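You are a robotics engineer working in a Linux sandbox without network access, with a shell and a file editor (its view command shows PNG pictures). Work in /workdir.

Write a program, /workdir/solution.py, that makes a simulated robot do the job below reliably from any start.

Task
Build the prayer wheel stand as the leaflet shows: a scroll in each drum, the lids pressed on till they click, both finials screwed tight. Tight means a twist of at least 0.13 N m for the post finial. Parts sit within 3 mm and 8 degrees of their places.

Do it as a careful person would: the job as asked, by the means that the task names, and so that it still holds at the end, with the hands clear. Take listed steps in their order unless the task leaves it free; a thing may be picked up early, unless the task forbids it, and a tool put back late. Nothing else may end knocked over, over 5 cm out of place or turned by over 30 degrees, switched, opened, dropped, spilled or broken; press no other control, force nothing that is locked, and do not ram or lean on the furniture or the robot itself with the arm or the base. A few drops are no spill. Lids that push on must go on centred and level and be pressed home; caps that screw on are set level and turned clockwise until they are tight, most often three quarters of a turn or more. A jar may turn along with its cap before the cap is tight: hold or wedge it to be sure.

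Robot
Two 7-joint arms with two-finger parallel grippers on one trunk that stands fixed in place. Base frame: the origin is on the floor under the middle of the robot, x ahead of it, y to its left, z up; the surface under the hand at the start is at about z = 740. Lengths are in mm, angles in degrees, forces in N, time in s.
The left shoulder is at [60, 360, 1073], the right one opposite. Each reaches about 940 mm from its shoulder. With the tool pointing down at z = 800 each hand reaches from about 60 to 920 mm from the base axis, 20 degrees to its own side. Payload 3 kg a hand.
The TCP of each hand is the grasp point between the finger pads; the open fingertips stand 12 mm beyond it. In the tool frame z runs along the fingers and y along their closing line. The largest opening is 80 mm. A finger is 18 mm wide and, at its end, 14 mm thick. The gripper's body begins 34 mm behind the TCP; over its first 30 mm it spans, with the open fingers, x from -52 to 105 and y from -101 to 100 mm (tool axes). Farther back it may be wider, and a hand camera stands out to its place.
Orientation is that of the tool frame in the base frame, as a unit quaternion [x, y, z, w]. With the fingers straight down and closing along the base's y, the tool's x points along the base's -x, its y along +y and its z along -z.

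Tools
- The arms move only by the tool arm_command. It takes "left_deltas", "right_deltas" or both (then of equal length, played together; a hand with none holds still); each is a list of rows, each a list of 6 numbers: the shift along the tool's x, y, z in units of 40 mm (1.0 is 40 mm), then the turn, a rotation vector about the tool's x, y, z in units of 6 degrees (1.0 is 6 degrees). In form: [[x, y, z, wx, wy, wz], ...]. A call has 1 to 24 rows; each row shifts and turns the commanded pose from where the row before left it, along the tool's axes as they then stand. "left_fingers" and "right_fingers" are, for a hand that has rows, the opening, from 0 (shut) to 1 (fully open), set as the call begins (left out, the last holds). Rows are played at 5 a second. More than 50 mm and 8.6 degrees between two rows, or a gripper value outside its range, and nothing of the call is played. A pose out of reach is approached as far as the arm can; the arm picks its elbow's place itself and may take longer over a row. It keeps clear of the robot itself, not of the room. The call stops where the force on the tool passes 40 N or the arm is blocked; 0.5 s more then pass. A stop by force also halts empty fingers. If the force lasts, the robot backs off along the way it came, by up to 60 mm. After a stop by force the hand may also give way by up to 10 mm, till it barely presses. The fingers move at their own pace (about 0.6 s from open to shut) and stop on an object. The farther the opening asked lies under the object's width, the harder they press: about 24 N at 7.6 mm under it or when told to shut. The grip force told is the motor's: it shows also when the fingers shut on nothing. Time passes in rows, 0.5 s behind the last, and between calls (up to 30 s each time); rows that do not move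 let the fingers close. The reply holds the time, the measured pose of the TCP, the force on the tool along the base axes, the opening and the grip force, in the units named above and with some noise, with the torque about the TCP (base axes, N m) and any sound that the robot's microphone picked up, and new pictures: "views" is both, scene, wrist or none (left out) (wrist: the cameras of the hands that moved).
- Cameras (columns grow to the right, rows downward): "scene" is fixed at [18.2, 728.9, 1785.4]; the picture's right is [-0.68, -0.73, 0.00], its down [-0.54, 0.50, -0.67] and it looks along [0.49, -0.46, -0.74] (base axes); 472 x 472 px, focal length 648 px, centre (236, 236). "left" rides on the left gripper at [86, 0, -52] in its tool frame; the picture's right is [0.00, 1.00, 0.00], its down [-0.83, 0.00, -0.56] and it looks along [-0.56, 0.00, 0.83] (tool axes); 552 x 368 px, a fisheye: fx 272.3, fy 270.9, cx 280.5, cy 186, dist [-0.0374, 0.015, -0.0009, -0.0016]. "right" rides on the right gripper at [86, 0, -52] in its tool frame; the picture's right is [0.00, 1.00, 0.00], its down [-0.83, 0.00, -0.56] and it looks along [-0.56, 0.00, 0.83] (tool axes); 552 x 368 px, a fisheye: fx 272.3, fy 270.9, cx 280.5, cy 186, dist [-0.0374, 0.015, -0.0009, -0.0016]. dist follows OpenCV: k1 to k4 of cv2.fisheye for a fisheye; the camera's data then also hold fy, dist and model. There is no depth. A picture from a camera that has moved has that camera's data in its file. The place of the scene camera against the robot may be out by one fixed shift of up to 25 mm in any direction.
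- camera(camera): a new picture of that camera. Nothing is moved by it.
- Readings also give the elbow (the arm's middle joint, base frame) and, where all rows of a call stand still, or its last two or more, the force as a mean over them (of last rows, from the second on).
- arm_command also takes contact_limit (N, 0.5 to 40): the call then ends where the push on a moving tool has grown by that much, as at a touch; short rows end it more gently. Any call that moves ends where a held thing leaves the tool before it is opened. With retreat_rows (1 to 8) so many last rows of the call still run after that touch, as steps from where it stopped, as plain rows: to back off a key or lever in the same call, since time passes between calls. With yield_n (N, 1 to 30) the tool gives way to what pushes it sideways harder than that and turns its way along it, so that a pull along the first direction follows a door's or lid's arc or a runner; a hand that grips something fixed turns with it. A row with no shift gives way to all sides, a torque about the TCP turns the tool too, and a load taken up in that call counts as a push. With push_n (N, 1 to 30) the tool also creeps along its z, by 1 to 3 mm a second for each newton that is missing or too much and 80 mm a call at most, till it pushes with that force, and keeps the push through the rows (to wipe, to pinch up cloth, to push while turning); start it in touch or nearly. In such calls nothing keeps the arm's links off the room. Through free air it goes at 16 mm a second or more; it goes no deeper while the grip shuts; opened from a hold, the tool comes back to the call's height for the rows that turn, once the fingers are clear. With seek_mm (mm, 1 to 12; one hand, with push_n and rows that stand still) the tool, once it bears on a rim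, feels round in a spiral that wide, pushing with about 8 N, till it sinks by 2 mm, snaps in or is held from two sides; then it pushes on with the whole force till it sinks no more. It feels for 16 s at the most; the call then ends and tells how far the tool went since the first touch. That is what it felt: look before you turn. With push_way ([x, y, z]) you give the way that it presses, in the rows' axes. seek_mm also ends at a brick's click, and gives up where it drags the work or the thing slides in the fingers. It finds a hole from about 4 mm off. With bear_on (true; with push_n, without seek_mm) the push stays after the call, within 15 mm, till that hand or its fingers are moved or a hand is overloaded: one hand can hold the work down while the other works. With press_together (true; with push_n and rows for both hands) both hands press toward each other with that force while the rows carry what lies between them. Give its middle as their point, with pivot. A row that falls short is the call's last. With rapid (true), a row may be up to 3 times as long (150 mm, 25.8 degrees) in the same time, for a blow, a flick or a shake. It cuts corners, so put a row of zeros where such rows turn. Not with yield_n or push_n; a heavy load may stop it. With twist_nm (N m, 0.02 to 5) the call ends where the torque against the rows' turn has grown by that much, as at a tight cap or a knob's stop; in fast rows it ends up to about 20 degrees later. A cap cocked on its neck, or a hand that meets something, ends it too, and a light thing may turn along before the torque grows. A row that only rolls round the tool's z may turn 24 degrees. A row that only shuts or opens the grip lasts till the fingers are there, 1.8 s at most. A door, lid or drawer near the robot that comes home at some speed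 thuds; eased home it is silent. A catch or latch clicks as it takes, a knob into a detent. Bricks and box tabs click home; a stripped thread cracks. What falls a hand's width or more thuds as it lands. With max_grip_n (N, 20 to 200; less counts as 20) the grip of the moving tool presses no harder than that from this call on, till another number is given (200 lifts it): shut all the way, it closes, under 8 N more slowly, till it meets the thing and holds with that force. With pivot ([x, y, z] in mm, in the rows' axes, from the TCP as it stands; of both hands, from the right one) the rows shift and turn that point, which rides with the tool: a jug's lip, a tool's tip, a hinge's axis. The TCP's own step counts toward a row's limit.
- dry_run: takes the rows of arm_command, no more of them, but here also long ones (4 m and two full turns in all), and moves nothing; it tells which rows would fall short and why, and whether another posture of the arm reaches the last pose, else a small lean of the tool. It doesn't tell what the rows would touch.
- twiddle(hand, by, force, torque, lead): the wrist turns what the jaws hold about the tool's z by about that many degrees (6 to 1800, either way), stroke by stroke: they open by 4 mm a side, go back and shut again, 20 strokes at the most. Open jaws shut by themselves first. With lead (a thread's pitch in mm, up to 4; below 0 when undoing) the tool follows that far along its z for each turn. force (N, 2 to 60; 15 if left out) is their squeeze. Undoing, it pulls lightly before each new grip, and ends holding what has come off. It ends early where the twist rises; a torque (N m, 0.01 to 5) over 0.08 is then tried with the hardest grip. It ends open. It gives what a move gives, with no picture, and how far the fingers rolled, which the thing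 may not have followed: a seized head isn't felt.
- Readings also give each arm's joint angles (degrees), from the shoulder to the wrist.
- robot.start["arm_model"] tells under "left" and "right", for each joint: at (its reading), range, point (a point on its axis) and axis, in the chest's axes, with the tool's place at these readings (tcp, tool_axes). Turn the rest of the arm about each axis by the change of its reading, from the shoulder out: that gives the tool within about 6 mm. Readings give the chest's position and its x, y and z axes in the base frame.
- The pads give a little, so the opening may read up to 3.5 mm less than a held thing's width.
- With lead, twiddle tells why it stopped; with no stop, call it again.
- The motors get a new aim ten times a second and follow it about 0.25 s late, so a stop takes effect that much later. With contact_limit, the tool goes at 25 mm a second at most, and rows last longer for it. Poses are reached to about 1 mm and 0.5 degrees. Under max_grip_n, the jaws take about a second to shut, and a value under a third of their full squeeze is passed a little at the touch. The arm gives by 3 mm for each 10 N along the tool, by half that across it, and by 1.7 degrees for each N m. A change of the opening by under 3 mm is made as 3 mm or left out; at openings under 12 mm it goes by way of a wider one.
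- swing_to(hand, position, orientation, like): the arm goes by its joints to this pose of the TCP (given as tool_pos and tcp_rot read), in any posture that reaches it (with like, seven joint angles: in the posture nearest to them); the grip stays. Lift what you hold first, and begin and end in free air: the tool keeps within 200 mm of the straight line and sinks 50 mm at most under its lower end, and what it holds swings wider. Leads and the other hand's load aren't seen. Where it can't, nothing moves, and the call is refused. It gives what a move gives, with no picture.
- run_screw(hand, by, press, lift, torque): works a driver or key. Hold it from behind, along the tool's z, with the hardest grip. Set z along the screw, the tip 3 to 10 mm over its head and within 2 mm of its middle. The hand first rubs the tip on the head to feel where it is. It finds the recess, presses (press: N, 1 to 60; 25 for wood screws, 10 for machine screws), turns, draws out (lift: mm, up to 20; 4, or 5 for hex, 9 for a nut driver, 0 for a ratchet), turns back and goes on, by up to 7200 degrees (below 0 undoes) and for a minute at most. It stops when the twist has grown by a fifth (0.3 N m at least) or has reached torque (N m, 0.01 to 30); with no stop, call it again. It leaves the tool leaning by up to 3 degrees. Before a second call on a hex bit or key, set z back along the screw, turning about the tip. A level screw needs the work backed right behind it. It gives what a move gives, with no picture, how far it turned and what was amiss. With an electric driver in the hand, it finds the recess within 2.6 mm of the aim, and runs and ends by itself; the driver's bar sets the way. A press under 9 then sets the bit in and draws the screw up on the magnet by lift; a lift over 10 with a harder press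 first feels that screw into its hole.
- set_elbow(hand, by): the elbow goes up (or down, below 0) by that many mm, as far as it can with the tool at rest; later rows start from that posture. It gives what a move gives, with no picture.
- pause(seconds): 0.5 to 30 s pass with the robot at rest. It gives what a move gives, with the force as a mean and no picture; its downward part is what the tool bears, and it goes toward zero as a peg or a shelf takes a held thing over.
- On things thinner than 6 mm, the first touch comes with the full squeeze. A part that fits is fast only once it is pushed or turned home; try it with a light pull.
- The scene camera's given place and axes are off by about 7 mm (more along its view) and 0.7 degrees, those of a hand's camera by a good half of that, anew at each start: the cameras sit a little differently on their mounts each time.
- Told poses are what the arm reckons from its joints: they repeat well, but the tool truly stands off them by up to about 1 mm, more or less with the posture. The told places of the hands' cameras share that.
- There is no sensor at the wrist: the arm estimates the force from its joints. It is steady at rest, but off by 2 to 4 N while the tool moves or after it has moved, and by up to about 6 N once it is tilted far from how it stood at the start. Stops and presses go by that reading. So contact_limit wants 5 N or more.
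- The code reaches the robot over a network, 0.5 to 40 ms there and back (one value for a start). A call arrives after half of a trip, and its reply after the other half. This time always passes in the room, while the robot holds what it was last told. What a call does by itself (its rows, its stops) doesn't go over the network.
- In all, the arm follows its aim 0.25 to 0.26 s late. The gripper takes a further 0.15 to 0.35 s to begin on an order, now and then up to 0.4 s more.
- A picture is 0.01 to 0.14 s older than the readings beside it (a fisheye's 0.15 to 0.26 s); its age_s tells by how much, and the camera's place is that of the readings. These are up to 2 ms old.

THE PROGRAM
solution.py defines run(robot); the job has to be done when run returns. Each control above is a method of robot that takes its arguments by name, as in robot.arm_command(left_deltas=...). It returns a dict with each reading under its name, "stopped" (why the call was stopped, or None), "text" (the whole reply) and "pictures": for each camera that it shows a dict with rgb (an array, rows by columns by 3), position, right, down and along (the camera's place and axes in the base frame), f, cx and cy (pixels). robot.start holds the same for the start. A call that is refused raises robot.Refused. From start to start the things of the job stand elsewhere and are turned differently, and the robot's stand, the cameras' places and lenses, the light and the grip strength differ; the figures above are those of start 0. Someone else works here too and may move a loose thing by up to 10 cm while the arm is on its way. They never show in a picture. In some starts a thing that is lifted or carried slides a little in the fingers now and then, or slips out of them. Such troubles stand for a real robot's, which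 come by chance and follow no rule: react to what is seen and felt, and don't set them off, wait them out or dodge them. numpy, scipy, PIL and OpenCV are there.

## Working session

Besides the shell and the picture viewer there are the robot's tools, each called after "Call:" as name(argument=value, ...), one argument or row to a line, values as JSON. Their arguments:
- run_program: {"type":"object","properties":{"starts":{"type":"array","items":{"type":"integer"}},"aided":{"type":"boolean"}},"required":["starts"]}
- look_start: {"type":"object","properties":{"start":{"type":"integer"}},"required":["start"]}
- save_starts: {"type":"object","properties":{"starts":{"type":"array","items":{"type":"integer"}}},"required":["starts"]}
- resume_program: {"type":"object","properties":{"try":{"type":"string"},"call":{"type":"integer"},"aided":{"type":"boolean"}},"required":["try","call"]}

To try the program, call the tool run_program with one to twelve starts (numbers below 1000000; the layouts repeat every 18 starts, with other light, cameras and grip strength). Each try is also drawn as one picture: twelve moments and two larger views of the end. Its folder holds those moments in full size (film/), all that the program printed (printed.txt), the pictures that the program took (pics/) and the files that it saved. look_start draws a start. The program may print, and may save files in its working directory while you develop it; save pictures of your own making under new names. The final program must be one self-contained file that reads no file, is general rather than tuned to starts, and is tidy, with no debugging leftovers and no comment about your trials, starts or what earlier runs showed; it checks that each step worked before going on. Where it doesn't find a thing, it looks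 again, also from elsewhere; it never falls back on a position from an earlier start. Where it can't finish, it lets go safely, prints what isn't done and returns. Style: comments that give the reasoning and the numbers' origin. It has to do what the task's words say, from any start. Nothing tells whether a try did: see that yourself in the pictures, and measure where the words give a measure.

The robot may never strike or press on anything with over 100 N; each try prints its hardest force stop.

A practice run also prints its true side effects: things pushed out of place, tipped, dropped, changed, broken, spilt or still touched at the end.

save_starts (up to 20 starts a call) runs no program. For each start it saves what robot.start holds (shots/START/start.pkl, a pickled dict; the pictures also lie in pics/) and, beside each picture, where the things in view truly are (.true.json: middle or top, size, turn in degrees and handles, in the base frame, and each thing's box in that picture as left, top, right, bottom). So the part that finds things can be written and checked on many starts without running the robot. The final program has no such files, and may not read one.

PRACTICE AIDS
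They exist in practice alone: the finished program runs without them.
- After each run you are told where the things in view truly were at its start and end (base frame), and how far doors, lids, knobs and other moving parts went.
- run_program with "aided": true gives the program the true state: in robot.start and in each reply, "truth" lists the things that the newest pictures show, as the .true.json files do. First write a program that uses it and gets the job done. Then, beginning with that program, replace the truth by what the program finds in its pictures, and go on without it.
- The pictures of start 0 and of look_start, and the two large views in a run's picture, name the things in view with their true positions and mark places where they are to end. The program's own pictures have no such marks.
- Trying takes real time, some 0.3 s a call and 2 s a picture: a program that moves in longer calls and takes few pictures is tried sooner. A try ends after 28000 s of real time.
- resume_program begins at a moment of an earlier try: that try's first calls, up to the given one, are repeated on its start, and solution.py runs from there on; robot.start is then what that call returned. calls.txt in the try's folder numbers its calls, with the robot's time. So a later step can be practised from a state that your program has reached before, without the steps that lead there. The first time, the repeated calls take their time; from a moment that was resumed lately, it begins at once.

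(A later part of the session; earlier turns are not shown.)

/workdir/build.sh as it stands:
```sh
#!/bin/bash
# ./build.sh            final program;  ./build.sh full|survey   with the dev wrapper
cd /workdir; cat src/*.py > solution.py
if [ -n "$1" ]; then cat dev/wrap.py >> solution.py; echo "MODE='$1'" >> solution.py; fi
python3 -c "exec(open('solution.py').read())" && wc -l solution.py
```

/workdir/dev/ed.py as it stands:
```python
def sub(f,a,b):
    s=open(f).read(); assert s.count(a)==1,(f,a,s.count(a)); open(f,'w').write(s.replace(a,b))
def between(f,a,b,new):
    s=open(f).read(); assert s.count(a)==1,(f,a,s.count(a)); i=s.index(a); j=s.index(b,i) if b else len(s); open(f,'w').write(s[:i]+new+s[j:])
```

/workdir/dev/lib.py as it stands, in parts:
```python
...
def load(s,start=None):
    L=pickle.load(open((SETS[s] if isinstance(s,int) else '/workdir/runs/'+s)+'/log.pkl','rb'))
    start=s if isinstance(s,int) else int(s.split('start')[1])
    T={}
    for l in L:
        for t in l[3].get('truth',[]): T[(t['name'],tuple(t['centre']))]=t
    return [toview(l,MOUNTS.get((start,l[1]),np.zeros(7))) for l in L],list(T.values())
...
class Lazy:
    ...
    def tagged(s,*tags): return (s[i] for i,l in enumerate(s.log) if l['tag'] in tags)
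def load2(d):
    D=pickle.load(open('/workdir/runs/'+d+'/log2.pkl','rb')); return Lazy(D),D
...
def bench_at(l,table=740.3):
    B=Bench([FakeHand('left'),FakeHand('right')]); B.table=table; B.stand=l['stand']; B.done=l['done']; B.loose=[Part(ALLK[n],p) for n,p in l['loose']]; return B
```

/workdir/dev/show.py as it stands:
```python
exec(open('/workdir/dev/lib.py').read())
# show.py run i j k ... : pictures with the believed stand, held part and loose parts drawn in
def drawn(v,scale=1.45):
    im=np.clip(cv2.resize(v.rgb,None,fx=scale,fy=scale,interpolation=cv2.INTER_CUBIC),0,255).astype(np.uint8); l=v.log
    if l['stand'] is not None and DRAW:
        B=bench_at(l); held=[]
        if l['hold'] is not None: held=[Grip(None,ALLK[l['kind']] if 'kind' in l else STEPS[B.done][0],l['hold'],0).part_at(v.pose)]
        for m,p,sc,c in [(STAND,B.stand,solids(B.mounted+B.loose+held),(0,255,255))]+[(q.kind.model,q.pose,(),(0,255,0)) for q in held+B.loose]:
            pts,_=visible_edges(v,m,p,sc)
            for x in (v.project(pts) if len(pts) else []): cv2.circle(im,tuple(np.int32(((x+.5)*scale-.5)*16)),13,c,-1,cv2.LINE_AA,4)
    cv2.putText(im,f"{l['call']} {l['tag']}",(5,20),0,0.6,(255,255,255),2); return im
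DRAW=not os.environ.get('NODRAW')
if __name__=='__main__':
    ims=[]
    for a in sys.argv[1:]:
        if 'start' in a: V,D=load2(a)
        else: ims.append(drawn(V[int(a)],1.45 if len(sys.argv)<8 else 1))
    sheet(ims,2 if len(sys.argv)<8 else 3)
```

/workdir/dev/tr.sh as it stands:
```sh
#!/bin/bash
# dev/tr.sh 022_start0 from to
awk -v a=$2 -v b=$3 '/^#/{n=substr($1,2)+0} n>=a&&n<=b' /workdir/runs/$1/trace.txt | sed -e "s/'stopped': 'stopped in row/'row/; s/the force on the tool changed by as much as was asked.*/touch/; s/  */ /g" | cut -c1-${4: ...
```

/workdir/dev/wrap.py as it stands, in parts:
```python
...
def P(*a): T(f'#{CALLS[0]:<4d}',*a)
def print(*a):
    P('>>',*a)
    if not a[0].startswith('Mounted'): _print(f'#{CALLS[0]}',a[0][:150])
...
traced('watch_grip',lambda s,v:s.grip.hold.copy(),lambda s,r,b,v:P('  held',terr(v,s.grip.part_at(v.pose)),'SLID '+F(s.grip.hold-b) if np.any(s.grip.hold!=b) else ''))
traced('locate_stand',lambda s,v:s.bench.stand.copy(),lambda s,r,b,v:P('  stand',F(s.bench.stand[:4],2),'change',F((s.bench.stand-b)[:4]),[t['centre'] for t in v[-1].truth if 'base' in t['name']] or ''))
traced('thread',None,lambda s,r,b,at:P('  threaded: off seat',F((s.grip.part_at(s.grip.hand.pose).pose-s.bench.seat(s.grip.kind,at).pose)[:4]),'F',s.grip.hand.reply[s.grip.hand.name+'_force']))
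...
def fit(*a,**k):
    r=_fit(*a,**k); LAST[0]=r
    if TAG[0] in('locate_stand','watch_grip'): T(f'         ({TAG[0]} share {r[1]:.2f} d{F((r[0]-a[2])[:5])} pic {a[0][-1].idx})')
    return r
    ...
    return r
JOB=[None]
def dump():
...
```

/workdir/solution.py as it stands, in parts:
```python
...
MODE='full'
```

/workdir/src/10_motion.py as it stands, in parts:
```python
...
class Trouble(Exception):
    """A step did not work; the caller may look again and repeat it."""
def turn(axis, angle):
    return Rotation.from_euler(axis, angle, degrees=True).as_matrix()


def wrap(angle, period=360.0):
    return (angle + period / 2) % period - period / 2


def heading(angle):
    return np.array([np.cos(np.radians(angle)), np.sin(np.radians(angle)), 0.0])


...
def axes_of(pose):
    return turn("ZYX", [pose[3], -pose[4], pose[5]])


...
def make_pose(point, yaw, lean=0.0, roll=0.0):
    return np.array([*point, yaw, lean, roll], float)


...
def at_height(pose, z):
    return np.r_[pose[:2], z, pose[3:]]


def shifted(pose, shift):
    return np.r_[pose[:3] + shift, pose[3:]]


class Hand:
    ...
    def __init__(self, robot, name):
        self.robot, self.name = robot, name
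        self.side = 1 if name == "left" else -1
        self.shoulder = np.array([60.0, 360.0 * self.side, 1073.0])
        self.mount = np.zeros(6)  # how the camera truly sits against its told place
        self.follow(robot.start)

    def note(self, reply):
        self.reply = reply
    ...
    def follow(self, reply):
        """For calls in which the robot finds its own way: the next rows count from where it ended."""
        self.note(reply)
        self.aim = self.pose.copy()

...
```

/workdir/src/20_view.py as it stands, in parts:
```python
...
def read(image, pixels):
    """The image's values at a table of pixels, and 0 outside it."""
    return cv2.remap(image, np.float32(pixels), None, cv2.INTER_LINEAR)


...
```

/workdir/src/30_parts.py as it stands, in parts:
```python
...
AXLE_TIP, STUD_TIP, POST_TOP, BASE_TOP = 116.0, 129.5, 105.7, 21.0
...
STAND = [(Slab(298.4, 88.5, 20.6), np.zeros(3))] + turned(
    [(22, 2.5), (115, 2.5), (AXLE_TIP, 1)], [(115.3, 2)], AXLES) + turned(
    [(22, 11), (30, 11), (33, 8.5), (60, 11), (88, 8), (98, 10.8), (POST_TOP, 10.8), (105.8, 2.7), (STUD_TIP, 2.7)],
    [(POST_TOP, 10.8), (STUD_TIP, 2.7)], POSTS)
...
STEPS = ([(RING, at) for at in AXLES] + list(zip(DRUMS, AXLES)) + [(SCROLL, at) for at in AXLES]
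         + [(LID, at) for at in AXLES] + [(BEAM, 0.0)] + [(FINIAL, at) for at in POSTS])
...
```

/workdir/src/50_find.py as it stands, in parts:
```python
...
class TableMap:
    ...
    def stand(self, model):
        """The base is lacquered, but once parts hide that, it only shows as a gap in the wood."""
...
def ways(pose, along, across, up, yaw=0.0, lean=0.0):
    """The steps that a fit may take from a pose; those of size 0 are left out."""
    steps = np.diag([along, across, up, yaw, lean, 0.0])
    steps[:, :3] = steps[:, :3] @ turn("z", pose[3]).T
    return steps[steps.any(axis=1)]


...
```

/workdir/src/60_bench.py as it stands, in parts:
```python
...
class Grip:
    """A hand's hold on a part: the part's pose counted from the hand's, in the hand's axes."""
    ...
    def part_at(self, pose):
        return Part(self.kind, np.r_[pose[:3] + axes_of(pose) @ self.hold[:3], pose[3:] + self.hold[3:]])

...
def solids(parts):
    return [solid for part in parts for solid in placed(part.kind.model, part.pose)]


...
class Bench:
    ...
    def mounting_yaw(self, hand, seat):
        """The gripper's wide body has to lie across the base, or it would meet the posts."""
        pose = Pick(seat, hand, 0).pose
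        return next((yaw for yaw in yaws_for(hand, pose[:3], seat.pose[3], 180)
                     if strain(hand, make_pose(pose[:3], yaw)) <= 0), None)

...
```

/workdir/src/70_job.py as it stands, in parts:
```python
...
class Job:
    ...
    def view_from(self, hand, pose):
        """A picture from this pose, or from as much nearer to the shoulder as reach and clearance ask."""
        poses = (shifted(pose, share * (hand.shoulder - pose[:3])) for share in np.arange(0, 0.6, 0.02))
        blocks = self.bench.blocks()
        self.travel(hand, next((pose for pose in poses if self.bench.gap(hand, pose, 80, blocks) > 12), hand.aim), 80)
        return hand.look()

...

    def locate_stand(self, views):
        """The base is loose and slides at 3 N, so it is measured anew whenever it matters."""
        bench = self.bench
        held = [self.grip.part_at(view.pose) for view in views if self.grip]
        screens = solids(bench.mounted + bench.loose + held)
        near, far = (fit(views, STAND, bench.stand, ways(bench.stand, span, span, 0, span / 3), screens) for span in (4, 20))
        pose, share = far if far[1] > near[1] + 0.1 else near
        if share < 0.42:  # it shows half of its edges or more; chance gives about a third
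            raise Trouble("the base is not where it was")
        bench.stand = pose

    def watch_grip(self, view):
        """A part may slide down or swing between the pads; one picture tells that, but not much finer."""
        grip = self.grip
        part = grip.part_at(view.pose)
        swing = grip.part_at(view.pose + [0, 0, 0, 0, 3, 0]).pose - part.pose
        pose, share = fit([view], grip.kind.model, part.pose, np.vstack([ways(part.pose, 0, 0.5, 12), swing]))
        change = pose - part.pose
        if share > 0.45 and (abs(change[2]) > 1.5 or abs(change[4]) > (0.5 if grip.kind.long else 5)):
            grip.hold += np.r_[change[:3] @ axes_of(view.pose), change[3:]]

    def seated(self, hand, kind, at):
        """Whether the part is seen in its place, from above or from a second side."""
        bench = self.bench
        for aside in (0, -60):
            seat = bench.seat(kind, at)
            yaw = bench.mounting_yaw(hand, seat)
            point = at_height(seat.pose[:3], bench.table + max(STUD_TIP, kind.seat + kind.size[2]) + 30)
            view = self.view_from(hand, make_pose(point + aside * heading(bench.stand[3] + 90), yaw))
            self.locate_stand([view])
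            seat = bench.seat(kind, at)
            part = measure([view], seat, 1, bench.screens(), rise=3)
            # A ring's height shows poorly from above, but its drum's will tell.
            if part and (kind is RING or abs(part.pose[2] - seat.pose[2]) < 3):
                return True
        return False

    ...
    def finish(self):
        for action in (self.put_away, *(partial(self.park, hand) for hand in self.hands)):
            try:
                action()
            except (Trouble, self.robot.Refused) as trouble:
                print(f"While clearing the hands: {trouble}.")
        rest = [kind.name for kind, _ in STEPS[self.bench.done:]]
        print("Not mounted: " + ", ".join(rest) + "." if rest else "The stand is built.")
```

View /workdir/runs/023_start2/film.png

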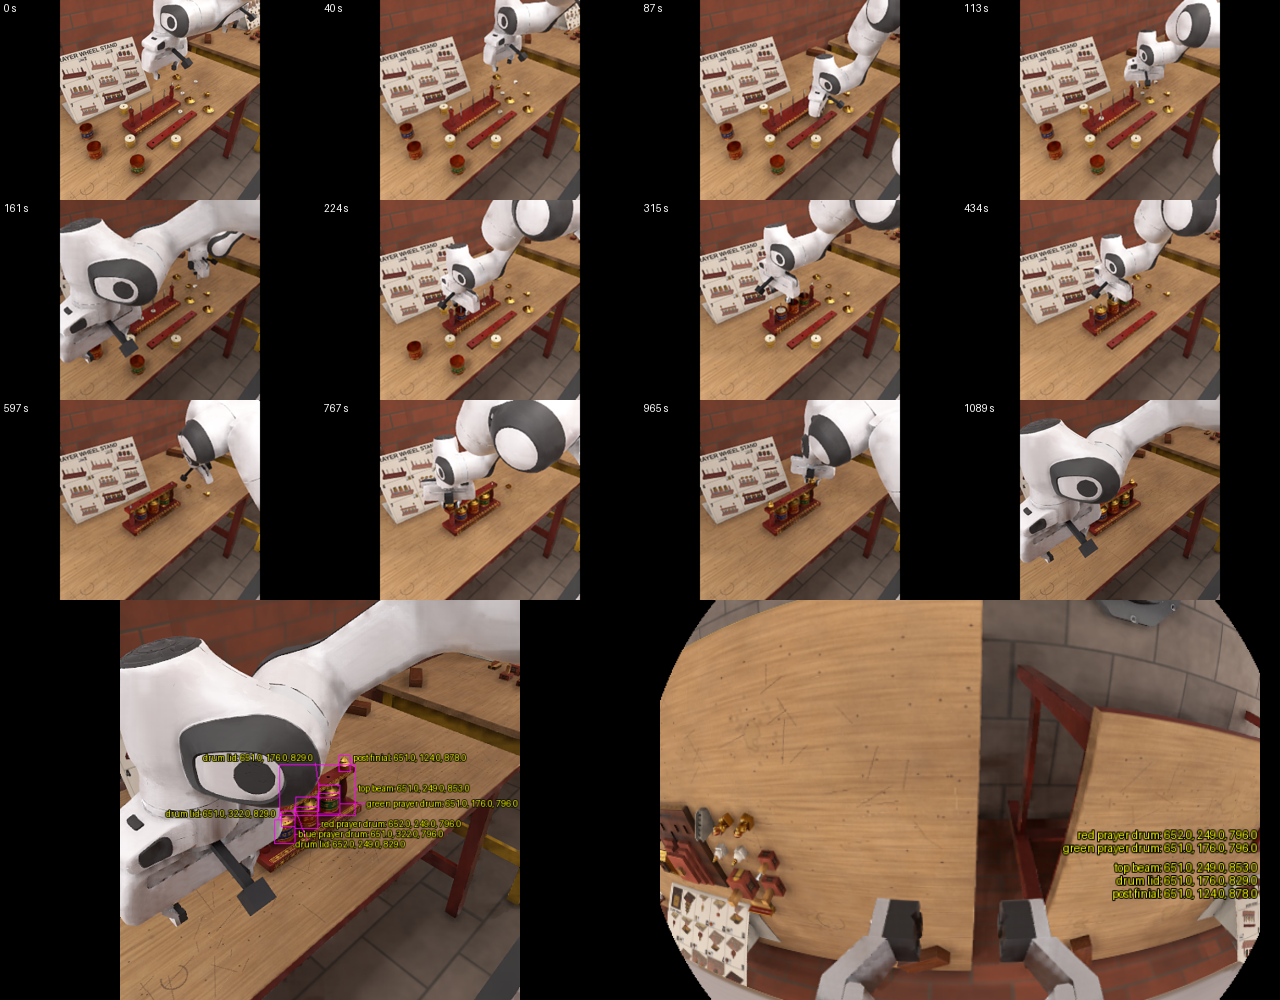

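```bash
cd /workdir; grep -c . runs/023_start5/trace.txt; grep "seek\|SEARCH\|SLID\|NOT\|twiddle\|take fin\|set down\|real\|threaded" runs/023_start5/trace.txt | sed "s/'hand': 'left', //; s/'force': 20, //; s/  */ /g" | cut -c1-190 | tail -32; python3 dev/show.py 023_start2 85 93 94 100 101 102
```

```text
370
#108 threaded: off seat [0.3 -0.0 56.3 0.1] F [-0.1, -0.8, -0.3]
#127 threaded: off seat [0.2 0.1 11.7 -0.0] F [1.0, -1.5, -1.6]
#146 threaded: off seat [-0.0 0.2 12.1 -0.3] F [0.7, -0.1, -0.1]
#165 threaded: off seat [0.3 -0.1 16.4 0.3] F [0.7, -1.1, -1.8]
#184 threaded: off seat [-0.1 -0.1 23.3 -0.1] F [-0.3, -1.4, 0.6]
#205 threaded: off seat [1.0 -0.5 21.3 -0.2] F [0.5, -0.9, 0.4]
#225 threaded: off seat [-0.6 0.6 21.7 -0.3] F [1.2, -1.2, -0.6]
#244 threaded: off seat [0.1 0.6 1.1 -0.1] F [0.0, -1.2, 0.2]
#267 threaded: off seat [0.6 -0.0 1.8 0.1] F [-0.8, -0.1, 3.7]
#288 set down [580.0 -30.0 767.6 59.9 0.0 0.0] as [580.3 -29.5 740.6 59.9 0.0]
#305 threaded: off seat [0.7 0.2 1.1 -0.2] F [-0.2, -1.4, -0.3]
#330 arm_command {'push_n': 6, 'seek_mm': 4} [648.0 249.2 872.8] F [-0.7 -1.4 0.3] op 31.8 {'stopped': 'stopped in row 6 (left hand): it sank and bears again, or is held from two sides; the 
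#334 held true-est [-0.6 -0.2 -0.7] SLID [-0.6 -0.0 -0.1 0.0 -2.5 0.0]
#339 threaded: off seat [0.6 -0.1 0.4 0.2] F [0.4, -0.4, 1.4]
#343 take finial [600.6 -177.9 753.6 263.9 90.0] left [-96 30] t 564
#354 set down [609.6 -50.8 758.7 -120.2 -50.0 0.0] as [610.0 -50.0 740.6 -120.0 0.0]
#354 take finial [610.0 -50.0 740.6 -120.0 0.0] left [-75 0] t 584
#371 threaded: off seat [0.2 -0.1 5.9 -0.2] F [1.6, -0.3, -1.3]
#372 twiddle {'by': 1080, 'torque': 0.17, 'lead': 1.0} [650.7 375.2 878.9] F [0.2 -1.2 0.6] op 39.6 {'fingers rolled': '1030.0', 'strokes': '7'}
#373 twiddle {'by': 1080, 'torque': 0.17, 'lead': 1.0} [651.1 375.6 876.4] F [0.5 -1.2 -0.2] op 40.3 {'fingers rolled': '900.0', 'strokes': '6'}
#374 twiddle {'by': 1080, 'torque': 0.17, 'lead': 1.0} [651.1 374.5 875.8] F [1.2 -1.0 0.1] op 39.2 {'stopped': 'the twist at the wrist rose to the torque asked for', 'fingers rolled': '241.
#375 twiddle {'by': 40, 'torque': 0.22, 'lead': 1.0} [650.9 374.9 875.7] F [1.3 -1.3 0.8] op 38.5 {'stopped': 'the twist at the wrist rose to the torque asked for', 'fingers rolled': '1.0', 
#379 take finial [689.9 60.8 753.6 37.6 90.0] left [-142 -50] t 789
#391 set down [669.5 -0.3 759.4 30.2 30.0 0.0] as [670.3 -1.6 740.6 30.2 -0.0]
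#391 take finial [670.3 -1.6 740.6 30.2 -0.0] left [-55 0] t 815
#408 arm_command {'push_n': 6, 'seek_mm': 4} [649.7 123.7 880.5] F [1.9 -1.1 -0.3] op 24.1 {'stopped': 'stopped in row 6 (left hand): it sank and bears again, or is held from two sides; the 
#409 threaded: off seat [-2.3 -0.4 5.8 -0.1] F [0.6, 0.3, 0.5]
#410 twiddle {'by': 1080, 'torque': 0.17, 'lead': 1.0} [649.6 124.6 877.4] F [1.0 -2.2 0.4] op 38.5 {'fingers rolled': '1050.0', 'strokes': '7'}
#411 twiddle {'by': 1080, 'torque': 0.17, 'lead': 1.0} [648.6 124.5 877.1] F [-0.2 -0.7 0.0] op 38.5 {'fingers rolled': '900.0', 'strokes': '6'}
#412 twiddle {'by': 1080, 'torque': 0.17, 'lead': 1.0} [648.8 123.9 877.0] F [0.3 -0.8 -0.7] op 38.5 {'stopped': 'the twist at the wrist rose to the torque asked for', 'fingers rolled': '215
#413 twiddle {'by': 40, 'torque': 0.22, 'lead': 1.0} [648.7 123.6 877.3] F [0.5 -0.1 -1.7] op 38.1 {'fingers rolled': '40.0', 'strokes': '1'}
#418 real 1971 s; pics 99
```

View /workdir/dev/m.png

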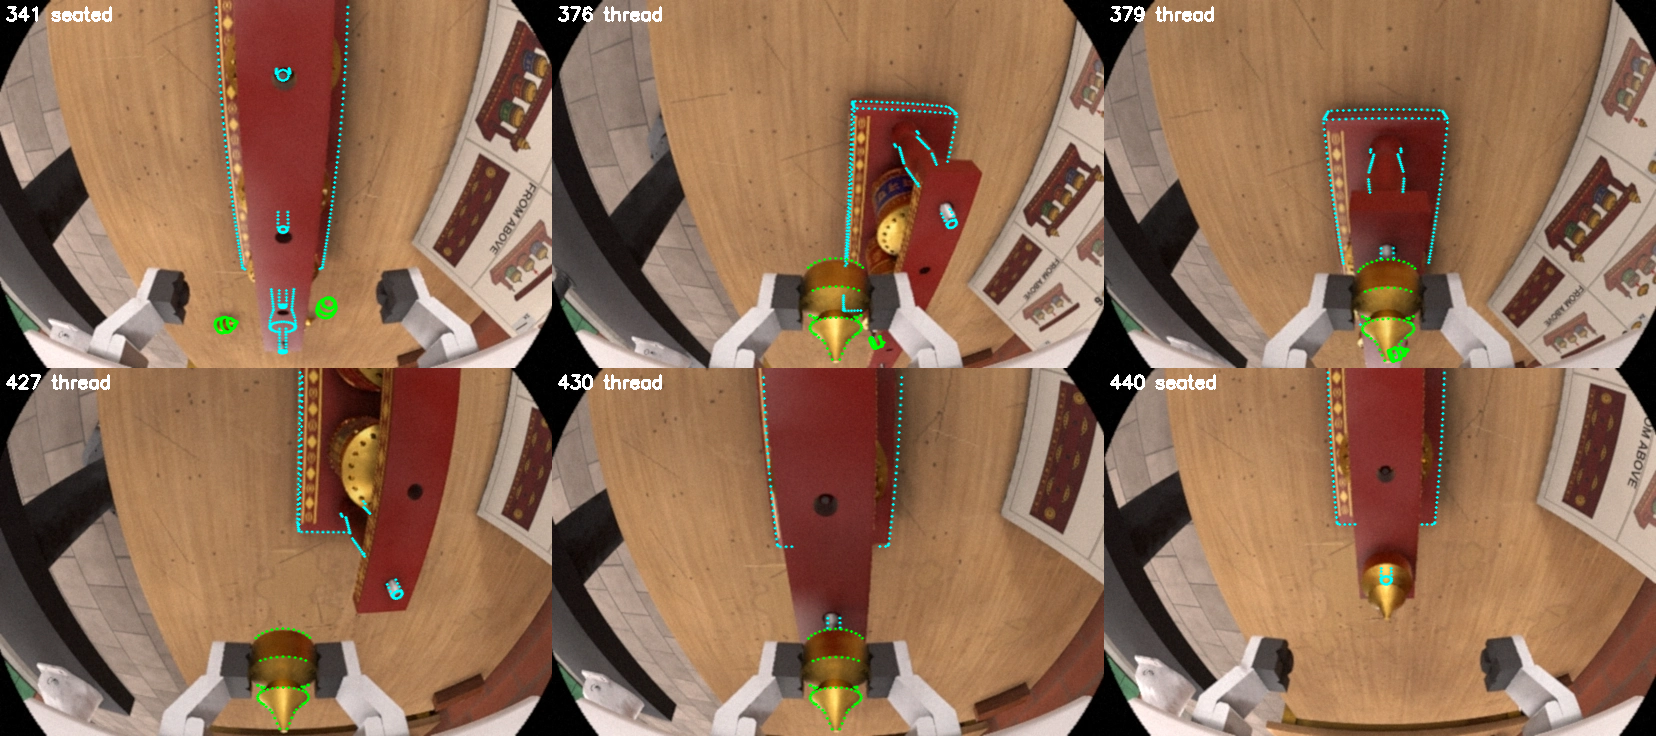

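```bash
cd /workdir && dev/tr.sh 023_start5 308 343 250; python3 - <<'E'
import pickle
L=pickle.load(open('/workdir/runs/023_start5/log2.pkl','rb'))['log']
print([(i,l['call'],l['tag']) for i,l in enumerate(L) if 305<l['call']<345])
E
```

```text
#308 arm_command {'push_n': 24} [651.9 177.2 843.2] F [-8.4 0.0 23.3] op 17.0 {}
#309 arm_command {'push_n': 30} [652.1 176.9 842.4] F [-10.2 1.3 29.5] op 17.0 {'heard': 'snap'}
 (locate_stand share 0.70 d[0.1 -0.1 0.0 0.1 0.0] pic 79)
 (locate_stand share 0.70 d[0.1 -0.1 0.0 0.1 0.0] pic 79)
#314 stand [651.29 249.26 740.61 -90.14] change [0.1 -0.1 0.0 0.1] [[651.0, 250.0, 805.0]]
#314 measure pic 79 ok share 0.74 cov 0.92 d [0.6 1.2 0.6 0.0] true-est [0.3 -0.5 -0.7]
#314 seated
#314 >> Mounted the lid.
#314 take beam [481.9 263.3 740.6 -79.4 0.0] left [-79 0] t 523
#317 measure pic 80 ok share 0.99 cov 1.00 d [0.2 -0.3 0.0 0.0] true-est [-0.1 -0.0 -0.6]
#320 taken op 31.8 miss [-0.5 -0.0 0.1 0.2] j [9 24 3 147 -8 9 -60]
#321 hold [0.1 0.4 -13.4 -0.3 0.2 -0.1] change [0.0 0.4 0.2 -0.3 0.0 0.0]
 (watch_grip share 0.93 d[-0.3 0.0 -0.2 0.0 -0.0] pic 82)
#324 held true-est [-0.5 0.0 -0.4] 
 (locate_stand share 0.70 d[-0.6 0.5 0.0 0.2 0.0] pic 82)
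 (locate_stand share 0.70 d[-0.6 0.5 0.0 0.2 0.0] pic 82)
#324 stand [650.72 249.80 740.61 -89.90] change [-0.6 0.5 0.0 0.2] [[651.0, 250.0, 805.0]]
 (watch_grip share 0.97 d[-0.4 0.0 0.0 0.0 -0.0] pic 83)
#327 held true-est [-0.2 0.2 -0.8] 
 (locate_stand share 0.55 d[-3.1 1.1 0.0 -0.3 0.0] pic 83)
 (locate_stand share 0.56 d[-3.1 1.1 0.0 -0.4 0.0] pic 83)
#327 stand [647.62 250.90 740.61 -90.22] change [-3.1 1.1 0.0 -0.3] [[651.0, 250.0, 805.0]]
#329 arm_command {'contact_limit': 7} [648.0 251.2 884.1] F [0.0 -1.3 0.2] op 31.8 {'row 3 (left hand): touch
#330 arm_command {'push_n': 6, 'seek_mm': 4} [648.0 249.2 872.8] F [-0.7 -1.4 0.3] op 31.8 {'row 6 (left hand): it sank and bears again, or is held from two sides; the commanded pose is now th', 'the left tool went since the first touch': '[0.5, -1.6
#331 arm_command {'contact_limit': 7} [648.0 249.2 872.8] F [-1.1 -1.2 0.1] op 31.8 {'row 2 (left hand): touch
 (watch_grip share 0.91 d[-0.0 0.6 -0.1 0.0 -2.5] pic 84)
#334 held true-est [-0.6 -0.2 -0.7] SLID [-0.6 -0.0 -0.1 0.0 -2.5 0.0]
 (locate_stand share 0.72 d[3.2 -1.2 0.0 0.3 0.0] pic 84)
 (locate_stand share 0.71 d[3.2 -1.2 0.0 0.3 0.0] pic 84)
#334 stand [650.82 249.71 740.61 -89.92] change [3.2 -1.2 0.0 0.3] [[651.0, 250.0, 805.0]]
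 (watch_grip share 0.93 d[-0.2 0.0 0.2 0.0 0.0] pic 85)
#337 held true-est [-0.3 0.6 -0.7] 
 (locate_stand share 0.55 d[0.2 -0.3 0.0 0.1 0.0] pic 85)
 (locate_stand share 0.54 d[0.2 -0.3 0.0 0.1 0.0] pic 85)
#337 stand [651.00 249.39 740.61 -89.83] change [0.2 -0.3 0.0 0.1] [[651.0, 250.0, 805.0]]
#339 threaded: off seat [0.6 -0.1 0.4 0.2] F [0.4, -0.4, 1.4]
 (locate_stand share 0.47 d[1.2 -3.5 0.0 -0.4 0.0] pic 86)
 (locate_stand share 0.47 d[1.2 -3.5 0.0 -0.4 0.0] pic 86)
#343 stand [652.21 245.93 740.61 -90.24] change [1.2 -3.5 0.0 -0.4] [[651.0, 250.0, 805.0]]
#343 measure pic 86 ok share 0.90 cov 1.00 d [-0.8 2.0 -0.1 0.6] true-est [-0.4 1.0 -0.2]
#343 seated
#343 >> Mounted the beam.
#343 take finial [600.6 -177.9 753.6 263.9 90.0] left [-96 30] t 564
[(79, 314, 'seated'), (80, 317, 'take'), (81, 321, 'gauge_grip'), (82, 324, 'thread'), (83, 327, 'thread'), (84, 334, 'thread'), (85, 337, 'thread'), (86, 343, 'seated')]
```

```bash
cd /workdir && python3 - <<'E'
exec(open('/workdir/dev/ed.py').read())
f='src/70_job.py'
between(f,'    def locate_stand(self, views):','    def watch_grip','''    def locate_stand(self, views, *placed_parts):
        """The base is loose and slides at 3 N, so it is measured anew whenever it matters.

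        Past a held part only one end of it may show, which tells its place but hardly its turn."""
        bench, grip = self.bench, self.grip
        held = [grip.part_at(shifted(view.pose, side * axes_of(view.pose)[:, 1]))  # widened, to keep its edges out
                for view in views for side in (-2.5, 2.5) if grip]
        screens = solids([*bench.mounted, *bench.loose, *placed_parts, *held])
        near, far = (fit(views, STAND, bench.stand, ways(bench.stand, span, span, 0, turning), screens)
                     for span, turning in ((3, 0.2 if grip else 1.5), (20, 7)))
        pose, share = far if far[1] > near[1] + 0.12 else near
        if share < 0.42:  # it shows half of its edges or more; chance gives about a third
            raise Trouble("the base is not where it was")
        bench.stand = pose

''')
between(f,'    def seated(self, hand, kind, at):','            seat = bench.seat(kind, at)\n            part = measure','''    def seated(self, hand, kind, at):
        """Whether the part is seen in its place: from the front, where the whole stand shows, or from above."""
        bench, seat = self.bench, self.bench.seat(kind, at)
        height = bench.table + max(STUD_TIP, kind.seat + kind.size[2]) + 30
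        for point, yaw in (((seat.pose + bench.stand)[:3] / 2, wrap(bench.stand[3] + 90, 180)),
                           (seat.pose[:3], bench.mounting_yaw(hand, seat))):
            view = self.view_from(hand, make_pose(at_height(point, height), yaw))
            self.locate_stand([view], seat)
''')
sub(f,'''        for action in (self.put_away, *(partial(self.park, hand) for hand in self.hands)):''','''        for action in (self.put_away, *(partial(self.go, hand, hand.home) for hand in self.hands)):''')
sub('src/10_motion.py','''        self.follow(robot.start)
''','''        self.follow(robot.start)
        self.home = self.pose
''')
f='dev/wrap.py'
sub(f,"lambda s,v:s.bench.stand.copy(),lambda s,r,b,v:P(","lambda s,v,*a:s.bench.stand.copy(),lambda s,r,b,v,*a:P(")
sub(f,"JOB=[None]","""_screw=Job.screw_finial
def screw(s,hand):
    _screw(s,hand)
    if MODE=='undo':
        for tq in (0.13,0.15,0.17,0.19,0.21):
            hand.follow(s.robot.twiddle(hand=hand.name,by=-10,force=20,torque=tq))
            if not hand.reply['stopped']: break
        P('UNDO came loose at',tq); _screw(s,hand)
Job.screw_finial=screw
JOB=[None]""")
E
cat > dev/t30.py <<'E'
exec(open('/workdir/dev/lib.py').read())
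for d in sys.argv[1:]:
    V,D=load2(d); prev=None; out=[]
    for v in V.tagged('thread'):
        B=bench_at(v.log,D['table']); kind,at=STEPS[B.done]
        if B.done<6: continue
        second=prev is not None and v.log['call']-prev.log['call']<6
        base=([t['centre'] for t in v.truth if 'base' in t['name']] or [base])[0]
        J=Job.__new__(Job); J.bench=B; J.grip=Grip(None,kind,v.log['hold'],0)
        B.stand=last if second else np.r_[base[:2],B.table,-90.1,0,0]
        J.locate_stand([prev,v] if second else [v]); prev=v; last=B.stand
        out.append(kind.name[:2]+('2' if second else '1')+str((B.seat(kind,at).pose[:2]-base[:2]-at*heading(-90)[:2]).round(1)))
    print(d,' '.join(out))
E
python3 dev/t30.py 023_start{2,5} 022_start4; ./build.sh undo
```

```text
023_start2 sc1[ 1.5 -0.7] sc2[ 0.9 -0.1] sc1[ 1.8 -1.1] sc2[ 1.  -0.6] sc1[ 1.1 -0.9] sc2[ 1.  -0.8] li1[ 1.  -0.6] li2[ 0.8 -0.2] li1[ 1.4 -0.9] li2[ 1.5 -1.6] li1[ 0.5 -1. ] li2[ 1.  -1.1] be1[ 0.  -0.9] be2[ 0.3 -1.2] fi1[ 1.7 -1.4] fi2[ 0.7 -0.7] fi1[ 1.9 -1.3] fi2[ 1.8 -1.2]
023_start5 sc1[ 0.3 -0.3] sc2[0.3 0.3] sc1[ 0.7 -0.4] sc2[ 0.5 -0.3] sc1[ 0.5 -0.4] sc2[ 0.4 -0.3] li1[ 0.4 -0.8] li2[ 0.5 -0.6] li1[ 0.6 -0.5] li2[ 0.5 -0.5] li1[ 0.9 -0.6] li2[ 0.9 -0.7] be1[-0.3 -0.1] be2[-0.3  0.4] be1[-0.1 -0.3] be2[ 0.  -0.8] fi1[ 0.8 -0.5] fi2[-0.  -0.5] fi1[ 0.6 -1. ] fi2[ 0.8 -1.1]
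022_start4 sc1[ 0.6 -1.4] sc2[ 0.5 -1. ] sc1[ 1.1 -1.9] sc2[ 1.1 -2.1] sc1[ 0.9 -2.1] sc2[ 0.7 -2.1] li1[ 1.2 -1.8] li2[ 1.  -1.6] li1[ 1.  -1.8] li2[ 1.  -1.7] li1[ 0.7 -1.3] li2[ 0.8 -1.3] be1[ 0.6 -1.3] be1[ 0.5 -0.9] be2[ 0.5 -0.9] be1[ 0.5 -1. ] be2[ 0.8 -0.7] be1[ 0.5 -1.1] be1[ 0.5 -0.8]
1399 solution.py
```

```bash
cd /workdir && python3 - <<'E'
exec(open('/workdir/dev/ed.py').read())
sub('src/70_job.py','''*(partial(self.go, hand, hand.home) for hand in self.hands)):''','''*(partial(self.park, hand) for hand in self.hands),
                       *(partial(self.go, hand, hand.home) for hand in self.hands)):''')
E
./build.sh undo; cat > dev/sum.sh <<'E'
#!/bin/bash
# notable events of runs
for r in "$@"; do echo "== $r"; grep "seek\|SEARCH\|SLID\|NOT\|Trouble\|left the tool\|UNDO\|real\|NONE\|limit at" $r/trace.txt | sed "s/'stopped': 'stopped in //; s/the commanded pose.*//; s/  */ /g" | cut -c1-170; done
E
chmod +x dev/sum.sh
```

```text
1400 solution.py
```

Call:
run_program(
  starts=[3,9,13,16],
  aided=true,
)

```text
start 3: the program ran to its end; ended at 1491 s after 568 calls; force stops 0; side effects: none; picture: runs/024_start3/film.png
truly, at the start (base frame, mm): shell bearing ring middle [639.0, -231.0, 744.0], turned -177.0 degrees; blue prayer drum middle [632.0, 384.0, 765.0], turned -177.0 degrees; mantra scroll middle [722.0, 277.0, 760.0], turned -83.0 degrees; shell bearing ring middle [837.0, -196.0, 744.0], turned 124.0 degrees; red prayer drum middle [594.0, 492.0, 765.0], turned -180.0 degrees; mantra scroll middle [446.0, 275.0, 760.0], turned -7.0 degrees; shell bearing ring middle [571.0, -227.0, 744.0], turned 42.0 degrees; green prayer drum middle [527.0, 304.0, 765.0], turned 45.0 degrees; mantra scroll middle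 [822.0, 448.0, 760.0], turned -137.0 degrees; top beam middle [528.0, 29.0, 747.0], turned -104.0 degrees; drum lid middle [538.0, -350.0, 753.0], turned -137.0 degrees; drum lid middle [473.0, -250.0, 753.0], turned 173.0 degrees; drum lid middle [686.0, -377.0, 753.0], turned 154.0 degrees; post finial middle [753.0, 3.0, 753.0], turned 126.0 degrees; post finial middle [623.0, -178.0, 753.0], turned -17.0 degrees; wheel stand base middle [650.0, 50.0, 805.0], turned -90.0 degrees
truly, at the end (base frame, mm): blue prayer drum middle [648.0, 123.0, 796.0], turned 134.0 degrees; red prayer drum middle [648.0, 50.0, 796.0], turned 115.0 degrees; green prayer drum middle [648.0, -22.0, 796.0], turned -1.0 degrees; top beam middle [647.0, 51.0, 853.0], turned -90.0 degrees; drum lid middle [648.0, 123.0, 829.0], turned -87.0 degrees; drum lid middle [648.0, 50.0, 829.0], turned 177.0 degrees; drum lid middle [648.0, -22.0, 829.0], turned -157.0 degrees; post finial middle [648.0, 175.0, 878.0], turned -133.0 degrees; post finial middle [647.0, -75.0, 878.0], turned 90.0 degrees; wheel stand base middle [647.0, 50.0, 805.0], turned -90.0 degrees
#258 Trouble with the lid: the left hand does not get there.
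#304 Trouble with the lid: the left hand does not get there.
#568 The stand is built.

start 9: the program ran to its end; ended at 1261 s after 481 calls; force stops 0; side effects: none; picture: runs/024_start9/film.png
truly, at the start (base frame, mm): shell bearing ring middle [780.0, -146.0, 744.0], turned 98.0 degrees; blue prayer drum middle [477.0, 572.0, 765.0], turned 12.0 degrees; mantra scroll middle [641.0, 474.0, 760.0], turned 34.0 degrees; shell bearing ring middle [747.0, 86.0, 744.0], turned -97.0 degrees; red prayer drum middle [785.0, 636.0, 765.0], turned -89.0 degrees; mantra scroll middle [679.0, 553.0, 760.0], turned -49.0 degrees; shell bearing ring middle [835.0, -86.0, 744.0], turned -27.0 degrees; green prayer drum middle [740.0, 200.0, 765.0], turned 94.0 degrees; mantra scroll middle [665.0, 718.0, 760.0], turned 27.0 degrees; top beam middle [512.0, 234.0, 747.0], turned -71.0 degrees; drum lid middle [534.0, 12.0, 753.0], turned 116.0 degrees; drum lid middle [450.0, -11.0, 753.0], turned -85.0 degrees; drum lid middle [729.0, 20.0, 753.0], turned 103.0 degrees; post finial middle [634.0, 17.0, 753.0], turned 180.0 degrees; post finial middle [502.0, -160.0, 753.0], turned -148.0 degrees; wheel stand base middle [650.0, 250.0, 805.0], turned -90.0 degrees
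truly, at the end (base frame, mm): blue prayer drum middle [650.0, 322.0, 796.0], turned -63.0 degrees; red prayer drum middle [650.0, 249.0, 796.0], turned -24.0 degrees; green prayer drum middle [651.0, 178.0, 796.0], turned 151.0 degrees; top beam middle [651.0, 250.0, 853.0], turned -90.0 degrees; drum lid middle [650.0, 322.0, 829.0], turned 102.0 degrees; drum lid middle [650.0, 249.0, 829.0], turned -89.0 degrees; drum lid middle [651.0, 178.0, 829.0], turned 43.0 degrees; post finial middle [650.0, 125.0, 878.0], turned 172.0 degrees; post finial middle [650.0, 375.0, 878.0], turned -137.0 degrees; wheel stand base middle [650.0, 250.0, 805.0], turned -90.0 degrees; leaflet middle [934.0, 205.0, 873.0], turned -105.0 degrees
#481 The stand is built.

start 13: the program ran to its end; ended at 1366 s after 503 calls; force stops 0; side effects: none; picture: runs/024_start13/film.png
truly, at the start (base frame, mm): shell bearing ring middle [565.0, 295.0, 744.0], turned -66.0 degrees; blue prayer drum middle [814.0, 640.0, 765.0], turned -30.0 degrees; mantra scroll middle [866.0, 418.0, 760.0], turned 112.0 degrees; shell bearing ring middle [802.0, -201.0, 744.0], turned -125.0 degrees; red prayer drum middle [713.0, 630.0, 765.0], turned 6.0 degrees; mantra scroll middle [578.0, 702.0, 760.0], turned 165.0 degrees; shell bearing ring middle [846.0, -211.0, 744.0], turned 70.0 degrees; green prayer drum middle [586.0, 515.0, 765.0], turned -179.0 degrees; mantra scroll middle [792.0, 535.0, 760.0], turned 42.0 degrees; top beam middle [635.0, 124.0, 747.0], turned 91.0 degrees; drum lid middle [868.0, -52.0, 753.0], turned -77.0 degrees; drum lid middle [570.0, -216.0, 753.0], turned -108.0 degrees; drum lid middle [582.0, -73.0, 753.0], turned 95.0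 degrees; post finial middle [837.0, 322.0, 753.0], turned 128.0 degrees; post finial middle [706.0, 11.0, 753.0], turned 38.0 degrees; wheel stand base middle [750.0, 250.0, 805.0], turned -90.0 degrees
truly, at the end (base frame, mm): blue prayer drum middle [748.0, 322.0, 796.0], turned 31.0 degrees; red prayer drum middle [749.0, 250.0, 796.0], turned -63.0 degrees; green prayer drum middle [751.0, 178.0, 796.0], turned 116.0 degrees; top beam middle [749.0, 247.0, 853.0], turned 91.0 degrees; drum lid middle [751.0, 178.0, 829.0], turned 134.0 degrees; drum lid middle [749.0, 250.0, 829.0], turned 23.0 degrees; drum lid middle [748.0, 322.0, 829.0], turned 86.0 degrees; post finial middle [751.0, 124.0, 878.0], turned 9.0 degrees; post finial middle [747.0, 374.0, 878.0], turned -153.0 degrees; wheel stand base middle [749.0, 249.0, 805.0], turned -89.0 degrees
#503 The stand is built.

start 16: the program ran to its end; ended at 1477 s after 586 calls; force stops 0; side effects: none; picture: runs/024_start16/film.png
truly, at the start (base frame, mm): shell bearing ring middle [557.0, -44.0, 744.0], turned 36.0 degrees; blue prayer drum middle [778.0, 524.0, 765.0], turned 135.0 degrees; mantra scroll middle [817.0, 307.0, 760.0], turned 95.0 degrees; shell bearing ring middle [577.0, -181.0, 744.0], turned -135.0 degrees; red prayer drum middle [699.0, 432.0, 765.0], turned 158.0 degrees; mantra scroll middle [478.0, 340.0, 760.0], turned -92.0 degrees; shell bearing ring middle [463.0, -221.0, 744.0], turned 131.0 degrees; green prayer drum middle [577.0, 475.0, 765.0], turned -113.0 degrees; mantra scroll middle [715.0, 324.0, 760.0], turned 8.0 degrees; top beam middle [524.0, 134.0, 747.0], turned -94.0 degrees; drum lid middle [425.0, -3.0, 753.0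], turned -162.0 degrees; drum lid middle [570.0, -110.0, 753.0], turned -6.0 degrees; drum lid middle [650.0, -225.0, 753.0], turned 154.0 degrees; post finial middle [781.0, 167.0, 753.0], turned -87.0 degrees; post finial middle [746.0, -93.0, 753.0], turned 89.0 degrees; wheel stand base middle [650.0, 100.0, 805.0], turned -90.0 degrees
truly, at the end (base frame, mm): blue prayer drum middle [649.0, 172.0, 796.0], turned 71.0 degrees; red prayer drum middle [649.0, 100.0, 796.0], turned 103.0 degrees; green prayer drum middle [650.0, 28.0, 796.0], turned -177.0 degrees; top beam middle [650.0, 100.0, 853.0], turned -90.0 degrees; drum lid middle [649.0, 172.0, 829.0], turned -164.0 degrees; drum lid middle [649.0, 100.0, 829.0], turned -14.0 degrees; drum lid middle [650.0, 28.0, 829.0], turned -158.0 degrees; post finial middle [648.0, 225.0, 878.0], turned 17.0 degrees; post finial middle [650.0, -25.0, 878.0], turned 124.0 degrees; wheel stand base middle [649.0, 100.0, 805.0], turned -90.0 degrees; leaflet middle [926.0, 25.0, 873.0], turned -92.0 degrees
#99 Trouble with the ring: the right hand was stopped: stopped in row 6 (right hand): the held thing left the tool; the commanded pose is now the measured
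#324 Trouble with the lid: the right hand was stopped: stopped in row 5 (right hand): the held thing left the tool; the commanded pose is now the measured 
#586 The stand is built.
```

```bash
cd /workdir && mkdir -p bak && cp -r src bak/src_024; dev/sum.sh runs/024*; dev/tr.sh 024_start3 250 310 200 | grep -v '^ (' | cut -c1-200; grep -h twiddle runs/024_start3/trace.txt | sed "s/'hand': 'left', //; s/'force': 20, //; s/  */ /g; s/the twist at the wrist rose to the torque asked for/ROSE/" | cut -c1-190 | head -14
```

```text
== runs/024_start13
#440 UNDO came loose at 0.19
#449 measure pic 97 NONE share 0.47 cov 0.95 d [5.4 -4.0 0.0 -1.3] true-est [6.6 12.9 -0.8]
#450 SEARCH [634.3 361.7 753.8]
#457 NOT TAKEN op 79.5 miss [-1.8 -0.8 123.2 -179.8] j [-20 22 20 122 -12 39 -142]
#493 UNDO came loose at 0.19
#503 real 2523 s; pics 107
== runs/024_start16
#62 measure pic 23 NONE share 0.15 cov 0.00 d [1.1 7.9 0.0 0.0] true-est [17.6 -88.4 -0.8]
#63 SEARCH [463.3 -220.5 744.8]
#70 NOT TAKEN op 79.7 miss [-0.3 -0.1 125.9 -110.1] j [35 43 25 88 -21 54 -138]
#99 arm_command {} [552.6 -87.0 871.8] F [-1.3 -0.6 -0.7] op 0.0 {row 6 (right hand): the held thing left the tool; 
#99 >> Trouble with the ring: the right hand was stopped: stopped in row 6 (right hand): the held thing left the tool; 
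#324 arm_command {} [650.1 -224.8 879.0] F [-0.6 0.5 -0.3] op 0.0 {row 5 (right hand): the held thing left the tool; 
#324 >> Trouble with the lid: the right hand was stopped: stopped in row 5 (right hand): the held thing left the tool; 
#440 measure pic 129 NONE share 0.42 cov 0.92 d [-4.9 -6.1 0.0 -9.1] true-est [-6.3 13.3 -0.3]
#441 SEARCH [705.8 -158.9 753.3]
#448 NOT TAKEN op 79.9 miss [1.9 -1.0 123.1 -202.7] j [37 38 -23 97 18 50 60]
#479 measure pic 135 NONE share 0.40 cov 0.65 d [-1.6 -9.8 0.0 0.0] true-est [-12.4 -8.1 -5.3]
#480 SEARCH [720.9 339.9 758.3]
#487 NOT TAKEN op 79.9 miss [-0.0 -0.1 125.4 128.3] j [32 38 -34 100 27 50 54]
#520 UNDO came loose at 0.15
#575 UNDO came loose at 0.15
#586 real 2517 s; pics 152
== runs/024_start3
#57 measure pic 19 NONE share 0.21 cov 0.00 d [-8.2 1.2 0.0 1.2] true-est [-13.8 86.1 -0.1]
#58 SEARCH [528.1 28.7 747.1]
#65 NOT TAKEN op 79.9 miss [0.4 0.2 127.1 138.8] j [61 22 -26 122 15 39 60]
#258 >> Trouble with the lid: the left hand does not get there.
#304 >> Trouble with the lid: the left hand does not get there.
#484 UNDO came loose at 0.17
#507 measure pic 133 NONE share 0.51 cov 0.97 d [-1.9 1.3 0.0 18.6] true-est [2.7 4.5 -0.1]
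#508 SEARCH [590.5 -207.9 753.1]
#515 NOT TAKEN op 79.9 miss [-0.1 -2.7 123.2 -144.5] j [145 -28 -129 126 -33 41 92]
#549 arm_command {'push_n': 6, 'seek_mm': 4} [650.2 -73.3 880.8] F [1.8 -2.0 -2.5] op 24.7 {row 6 (left hand): it sank and bears again, or is held from two sides; 
#559 UNDO came loose at 0.21
#568 real 2507 s; pics 143
== runs/024_start9
#290 held true-est [-0.3 -0.9 -0.2] SLID [-2.7 0.4 0.1 0.0 -5.5 0.0]
#296 arm_command {'push_n': 6, 'seek_mm': 4} [650.0 248.5 845.2] F [0.2 1.5 0.3] op 17.9 {row 6 (left hand): it sank and bears again, or is held from two sides; 
#390 arm_command {'push_n': 6, 'seek_mm': 4} [648.9 375.2 880.5] F [-0.1 2.7 0.3] op 25.4 {row 6 (left hand): it sank and bears again, or is held from two sides; 
#398 UNDO came loose at 0.17
#419 measure pic 94 NONE share 0.45 cov 0.84 d [-0.8 5.1 0.0 -6.2] true-est [6.4 -7.7 -0.2]
#420 SEARCH [624.3 -9.2 753.2]
#427 NOT TAKEN op 79.6 miss [-2.4 -1.7 123.7 -213.5] j [3 41 35 97 -29 52 -133]
#462 arm_command {'push_n': 6, 'seek_mm': 4} [651.7 124.6 881.5] F [-1.5 -0.6 0.7] op 25.4 {row 6 (left hand): it sank and bears again, or is held from two sides; 
#470 UNDO came loose at 0.17
#481 real 2356 s; pics 104
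#251 threaded: off seat [-0.6 -0.4 22.3 0.1] F [-2.3, 0.1, -1.0]
#255 stand [650.70 50.08 740.09 -89.96] change [-0.1 0.4 0.0 0.1] [[650.0, 50.0, 805.0]]
#255 measure pic 68 ok share 0.99 cov 0.92 d [-0.1 -0.8 -0.4 0.0] true-est [-0.7 -0.2 0.3]
#255 seated
#255 >> Mounted the scroll.
#255 take lid [473.4 -249.6 740.1 0.0 0.0] left [-95 0] t 460
#258 >> Trouble with the lid: the left hand does not get there.
#301 survey: table 740.09 stand [650.4 49.9 740.1 -90.0] leaf [839.4 117.5 1.0 -0.2] missing [] mounts ['[2.63 -2.65 0.30 -0.26 -0.10 0.43]', '[0.47 -0.90 1.11 0.34 0.00 0.56]']
#301 take lid [473.4 -249.5 740.1 0.0 0.0] left [-95 0] t 536
#304 >> Trouble with the lid: the left hand does not get there.
#478 twiddle {'by': 1080, 'torque': 0.17, 'lead': 1.0} [649.5 175.3 877.5] F [-1.6 -1.1 -1.5] op 39.4 {'fingers rolled': '1050.0', 'strokes': '7'}
#479 twiddle {'by': 1080, 'torque': 0.17, 'lead': 1.0} [648.5 175.7 875.3] F [-1.0 1.0 -1.5] op 39.1 {'fingers rolled': '900.0', 'strokes': '6'}
#480 twiddle {'by': 1080, 'torque': 0.17, 'lead': 1.0} [648.1 176.6 874.0] F [0.8 -0.1 -1.6] op 39.4 {'stopped': 'ROSE', 'fingers rolled': '216.0', 'strokes': '4'}
#481 twiddle {'by': 40, 'torque': 0.22, 'lead': 1.0} [648.2 176.7 874.0] F [-0.3 -0.1 0.2] op 38.4 {'stopped': 'ROSE', 'fingers rolled': '1.0', 'strokes': '2'}
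#482 twiddle {'by': -10, 'torque': 0.13} [648.2 176.1 874.0] F [-0.4 -0.8 -0.2] op 38.4 {'stopped': 'ROSE', 'strokes': '2'}
#483 twiddle {'by': -10, 'torque': 0.15} [648.4 175.8 873.7] F [-0.3 1.7 -1.2] op 38.4 {'stopped': 'ROSE', 'strokes': '2'}
#484 twiddle {'by': -10, 'torque': 0.17} [648.5 175.9 873.7] F [0.5 0.1 -2.0] op 38.4 {'fingers rolled': '-10.0', 'strokes': '1'}
#485 twiddle {'by': 1080, 'torque': 0.17, 'lead': 1.0} [648.3 175.9 873.2] F [0.1 0.4 -0.5] op 37.9 {'stopped': 'ROSE', 'fingers rolled': '2.0', 'strokes': '2'}
#486 twiddle {'by': 40, 'torque': 0.22, 'lead': 1.0} [648.2 175.8 873.2] F [0.4 -0.8 -0.7] op 37.9 {'stopped': 'ROSE', 'fingers rolled': '1.0', 'strokes': '2'}
#551 twiddle {'by': 1080, 'torque': 0.17, 'lead': 1.0} [648.4 -74.5 877.8] F [-1.2 -0.5 -0.9] op 38.6 {'fingers rolled': '1050.0', 'strokes': '7'}
#552 twiddle {'by': 1080, 'torque': 0.17, 'lead': 1.0} [647.4 -75.1 874.6] F [-0.4 0.1 0.5] op 38.4 {'fingers rolled': '900.0', 'strokes': '6'}
#553 twiddle {'by': 1080, 'torque': 0.17, 'lead': 1.0} [647.2 -75.3 874.6] F [0.4 -0.2 -1.3] op 38.6 {'stopped': 'ROSE', 'fingers rolled': '233.0', 'strokes': '4'}
#554 twiddle {'by': 40, 'torque': 0.22, 'lead': 1.0} [647.3 -75.6 874.7] F [-1.6 0.2 -2.5] op 38.4 {'stopped': 'ROSE', 'fingers rolled': '2.0', 'strokes': '2'}
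#555 twiddle {'by': -10, 'torque': 0.13} [647.6 -75.8 874.8] F [-0.5 0.6 -0.1] op 38.4 {'stopped': 'ROSE', 'strokes': '2'}
```

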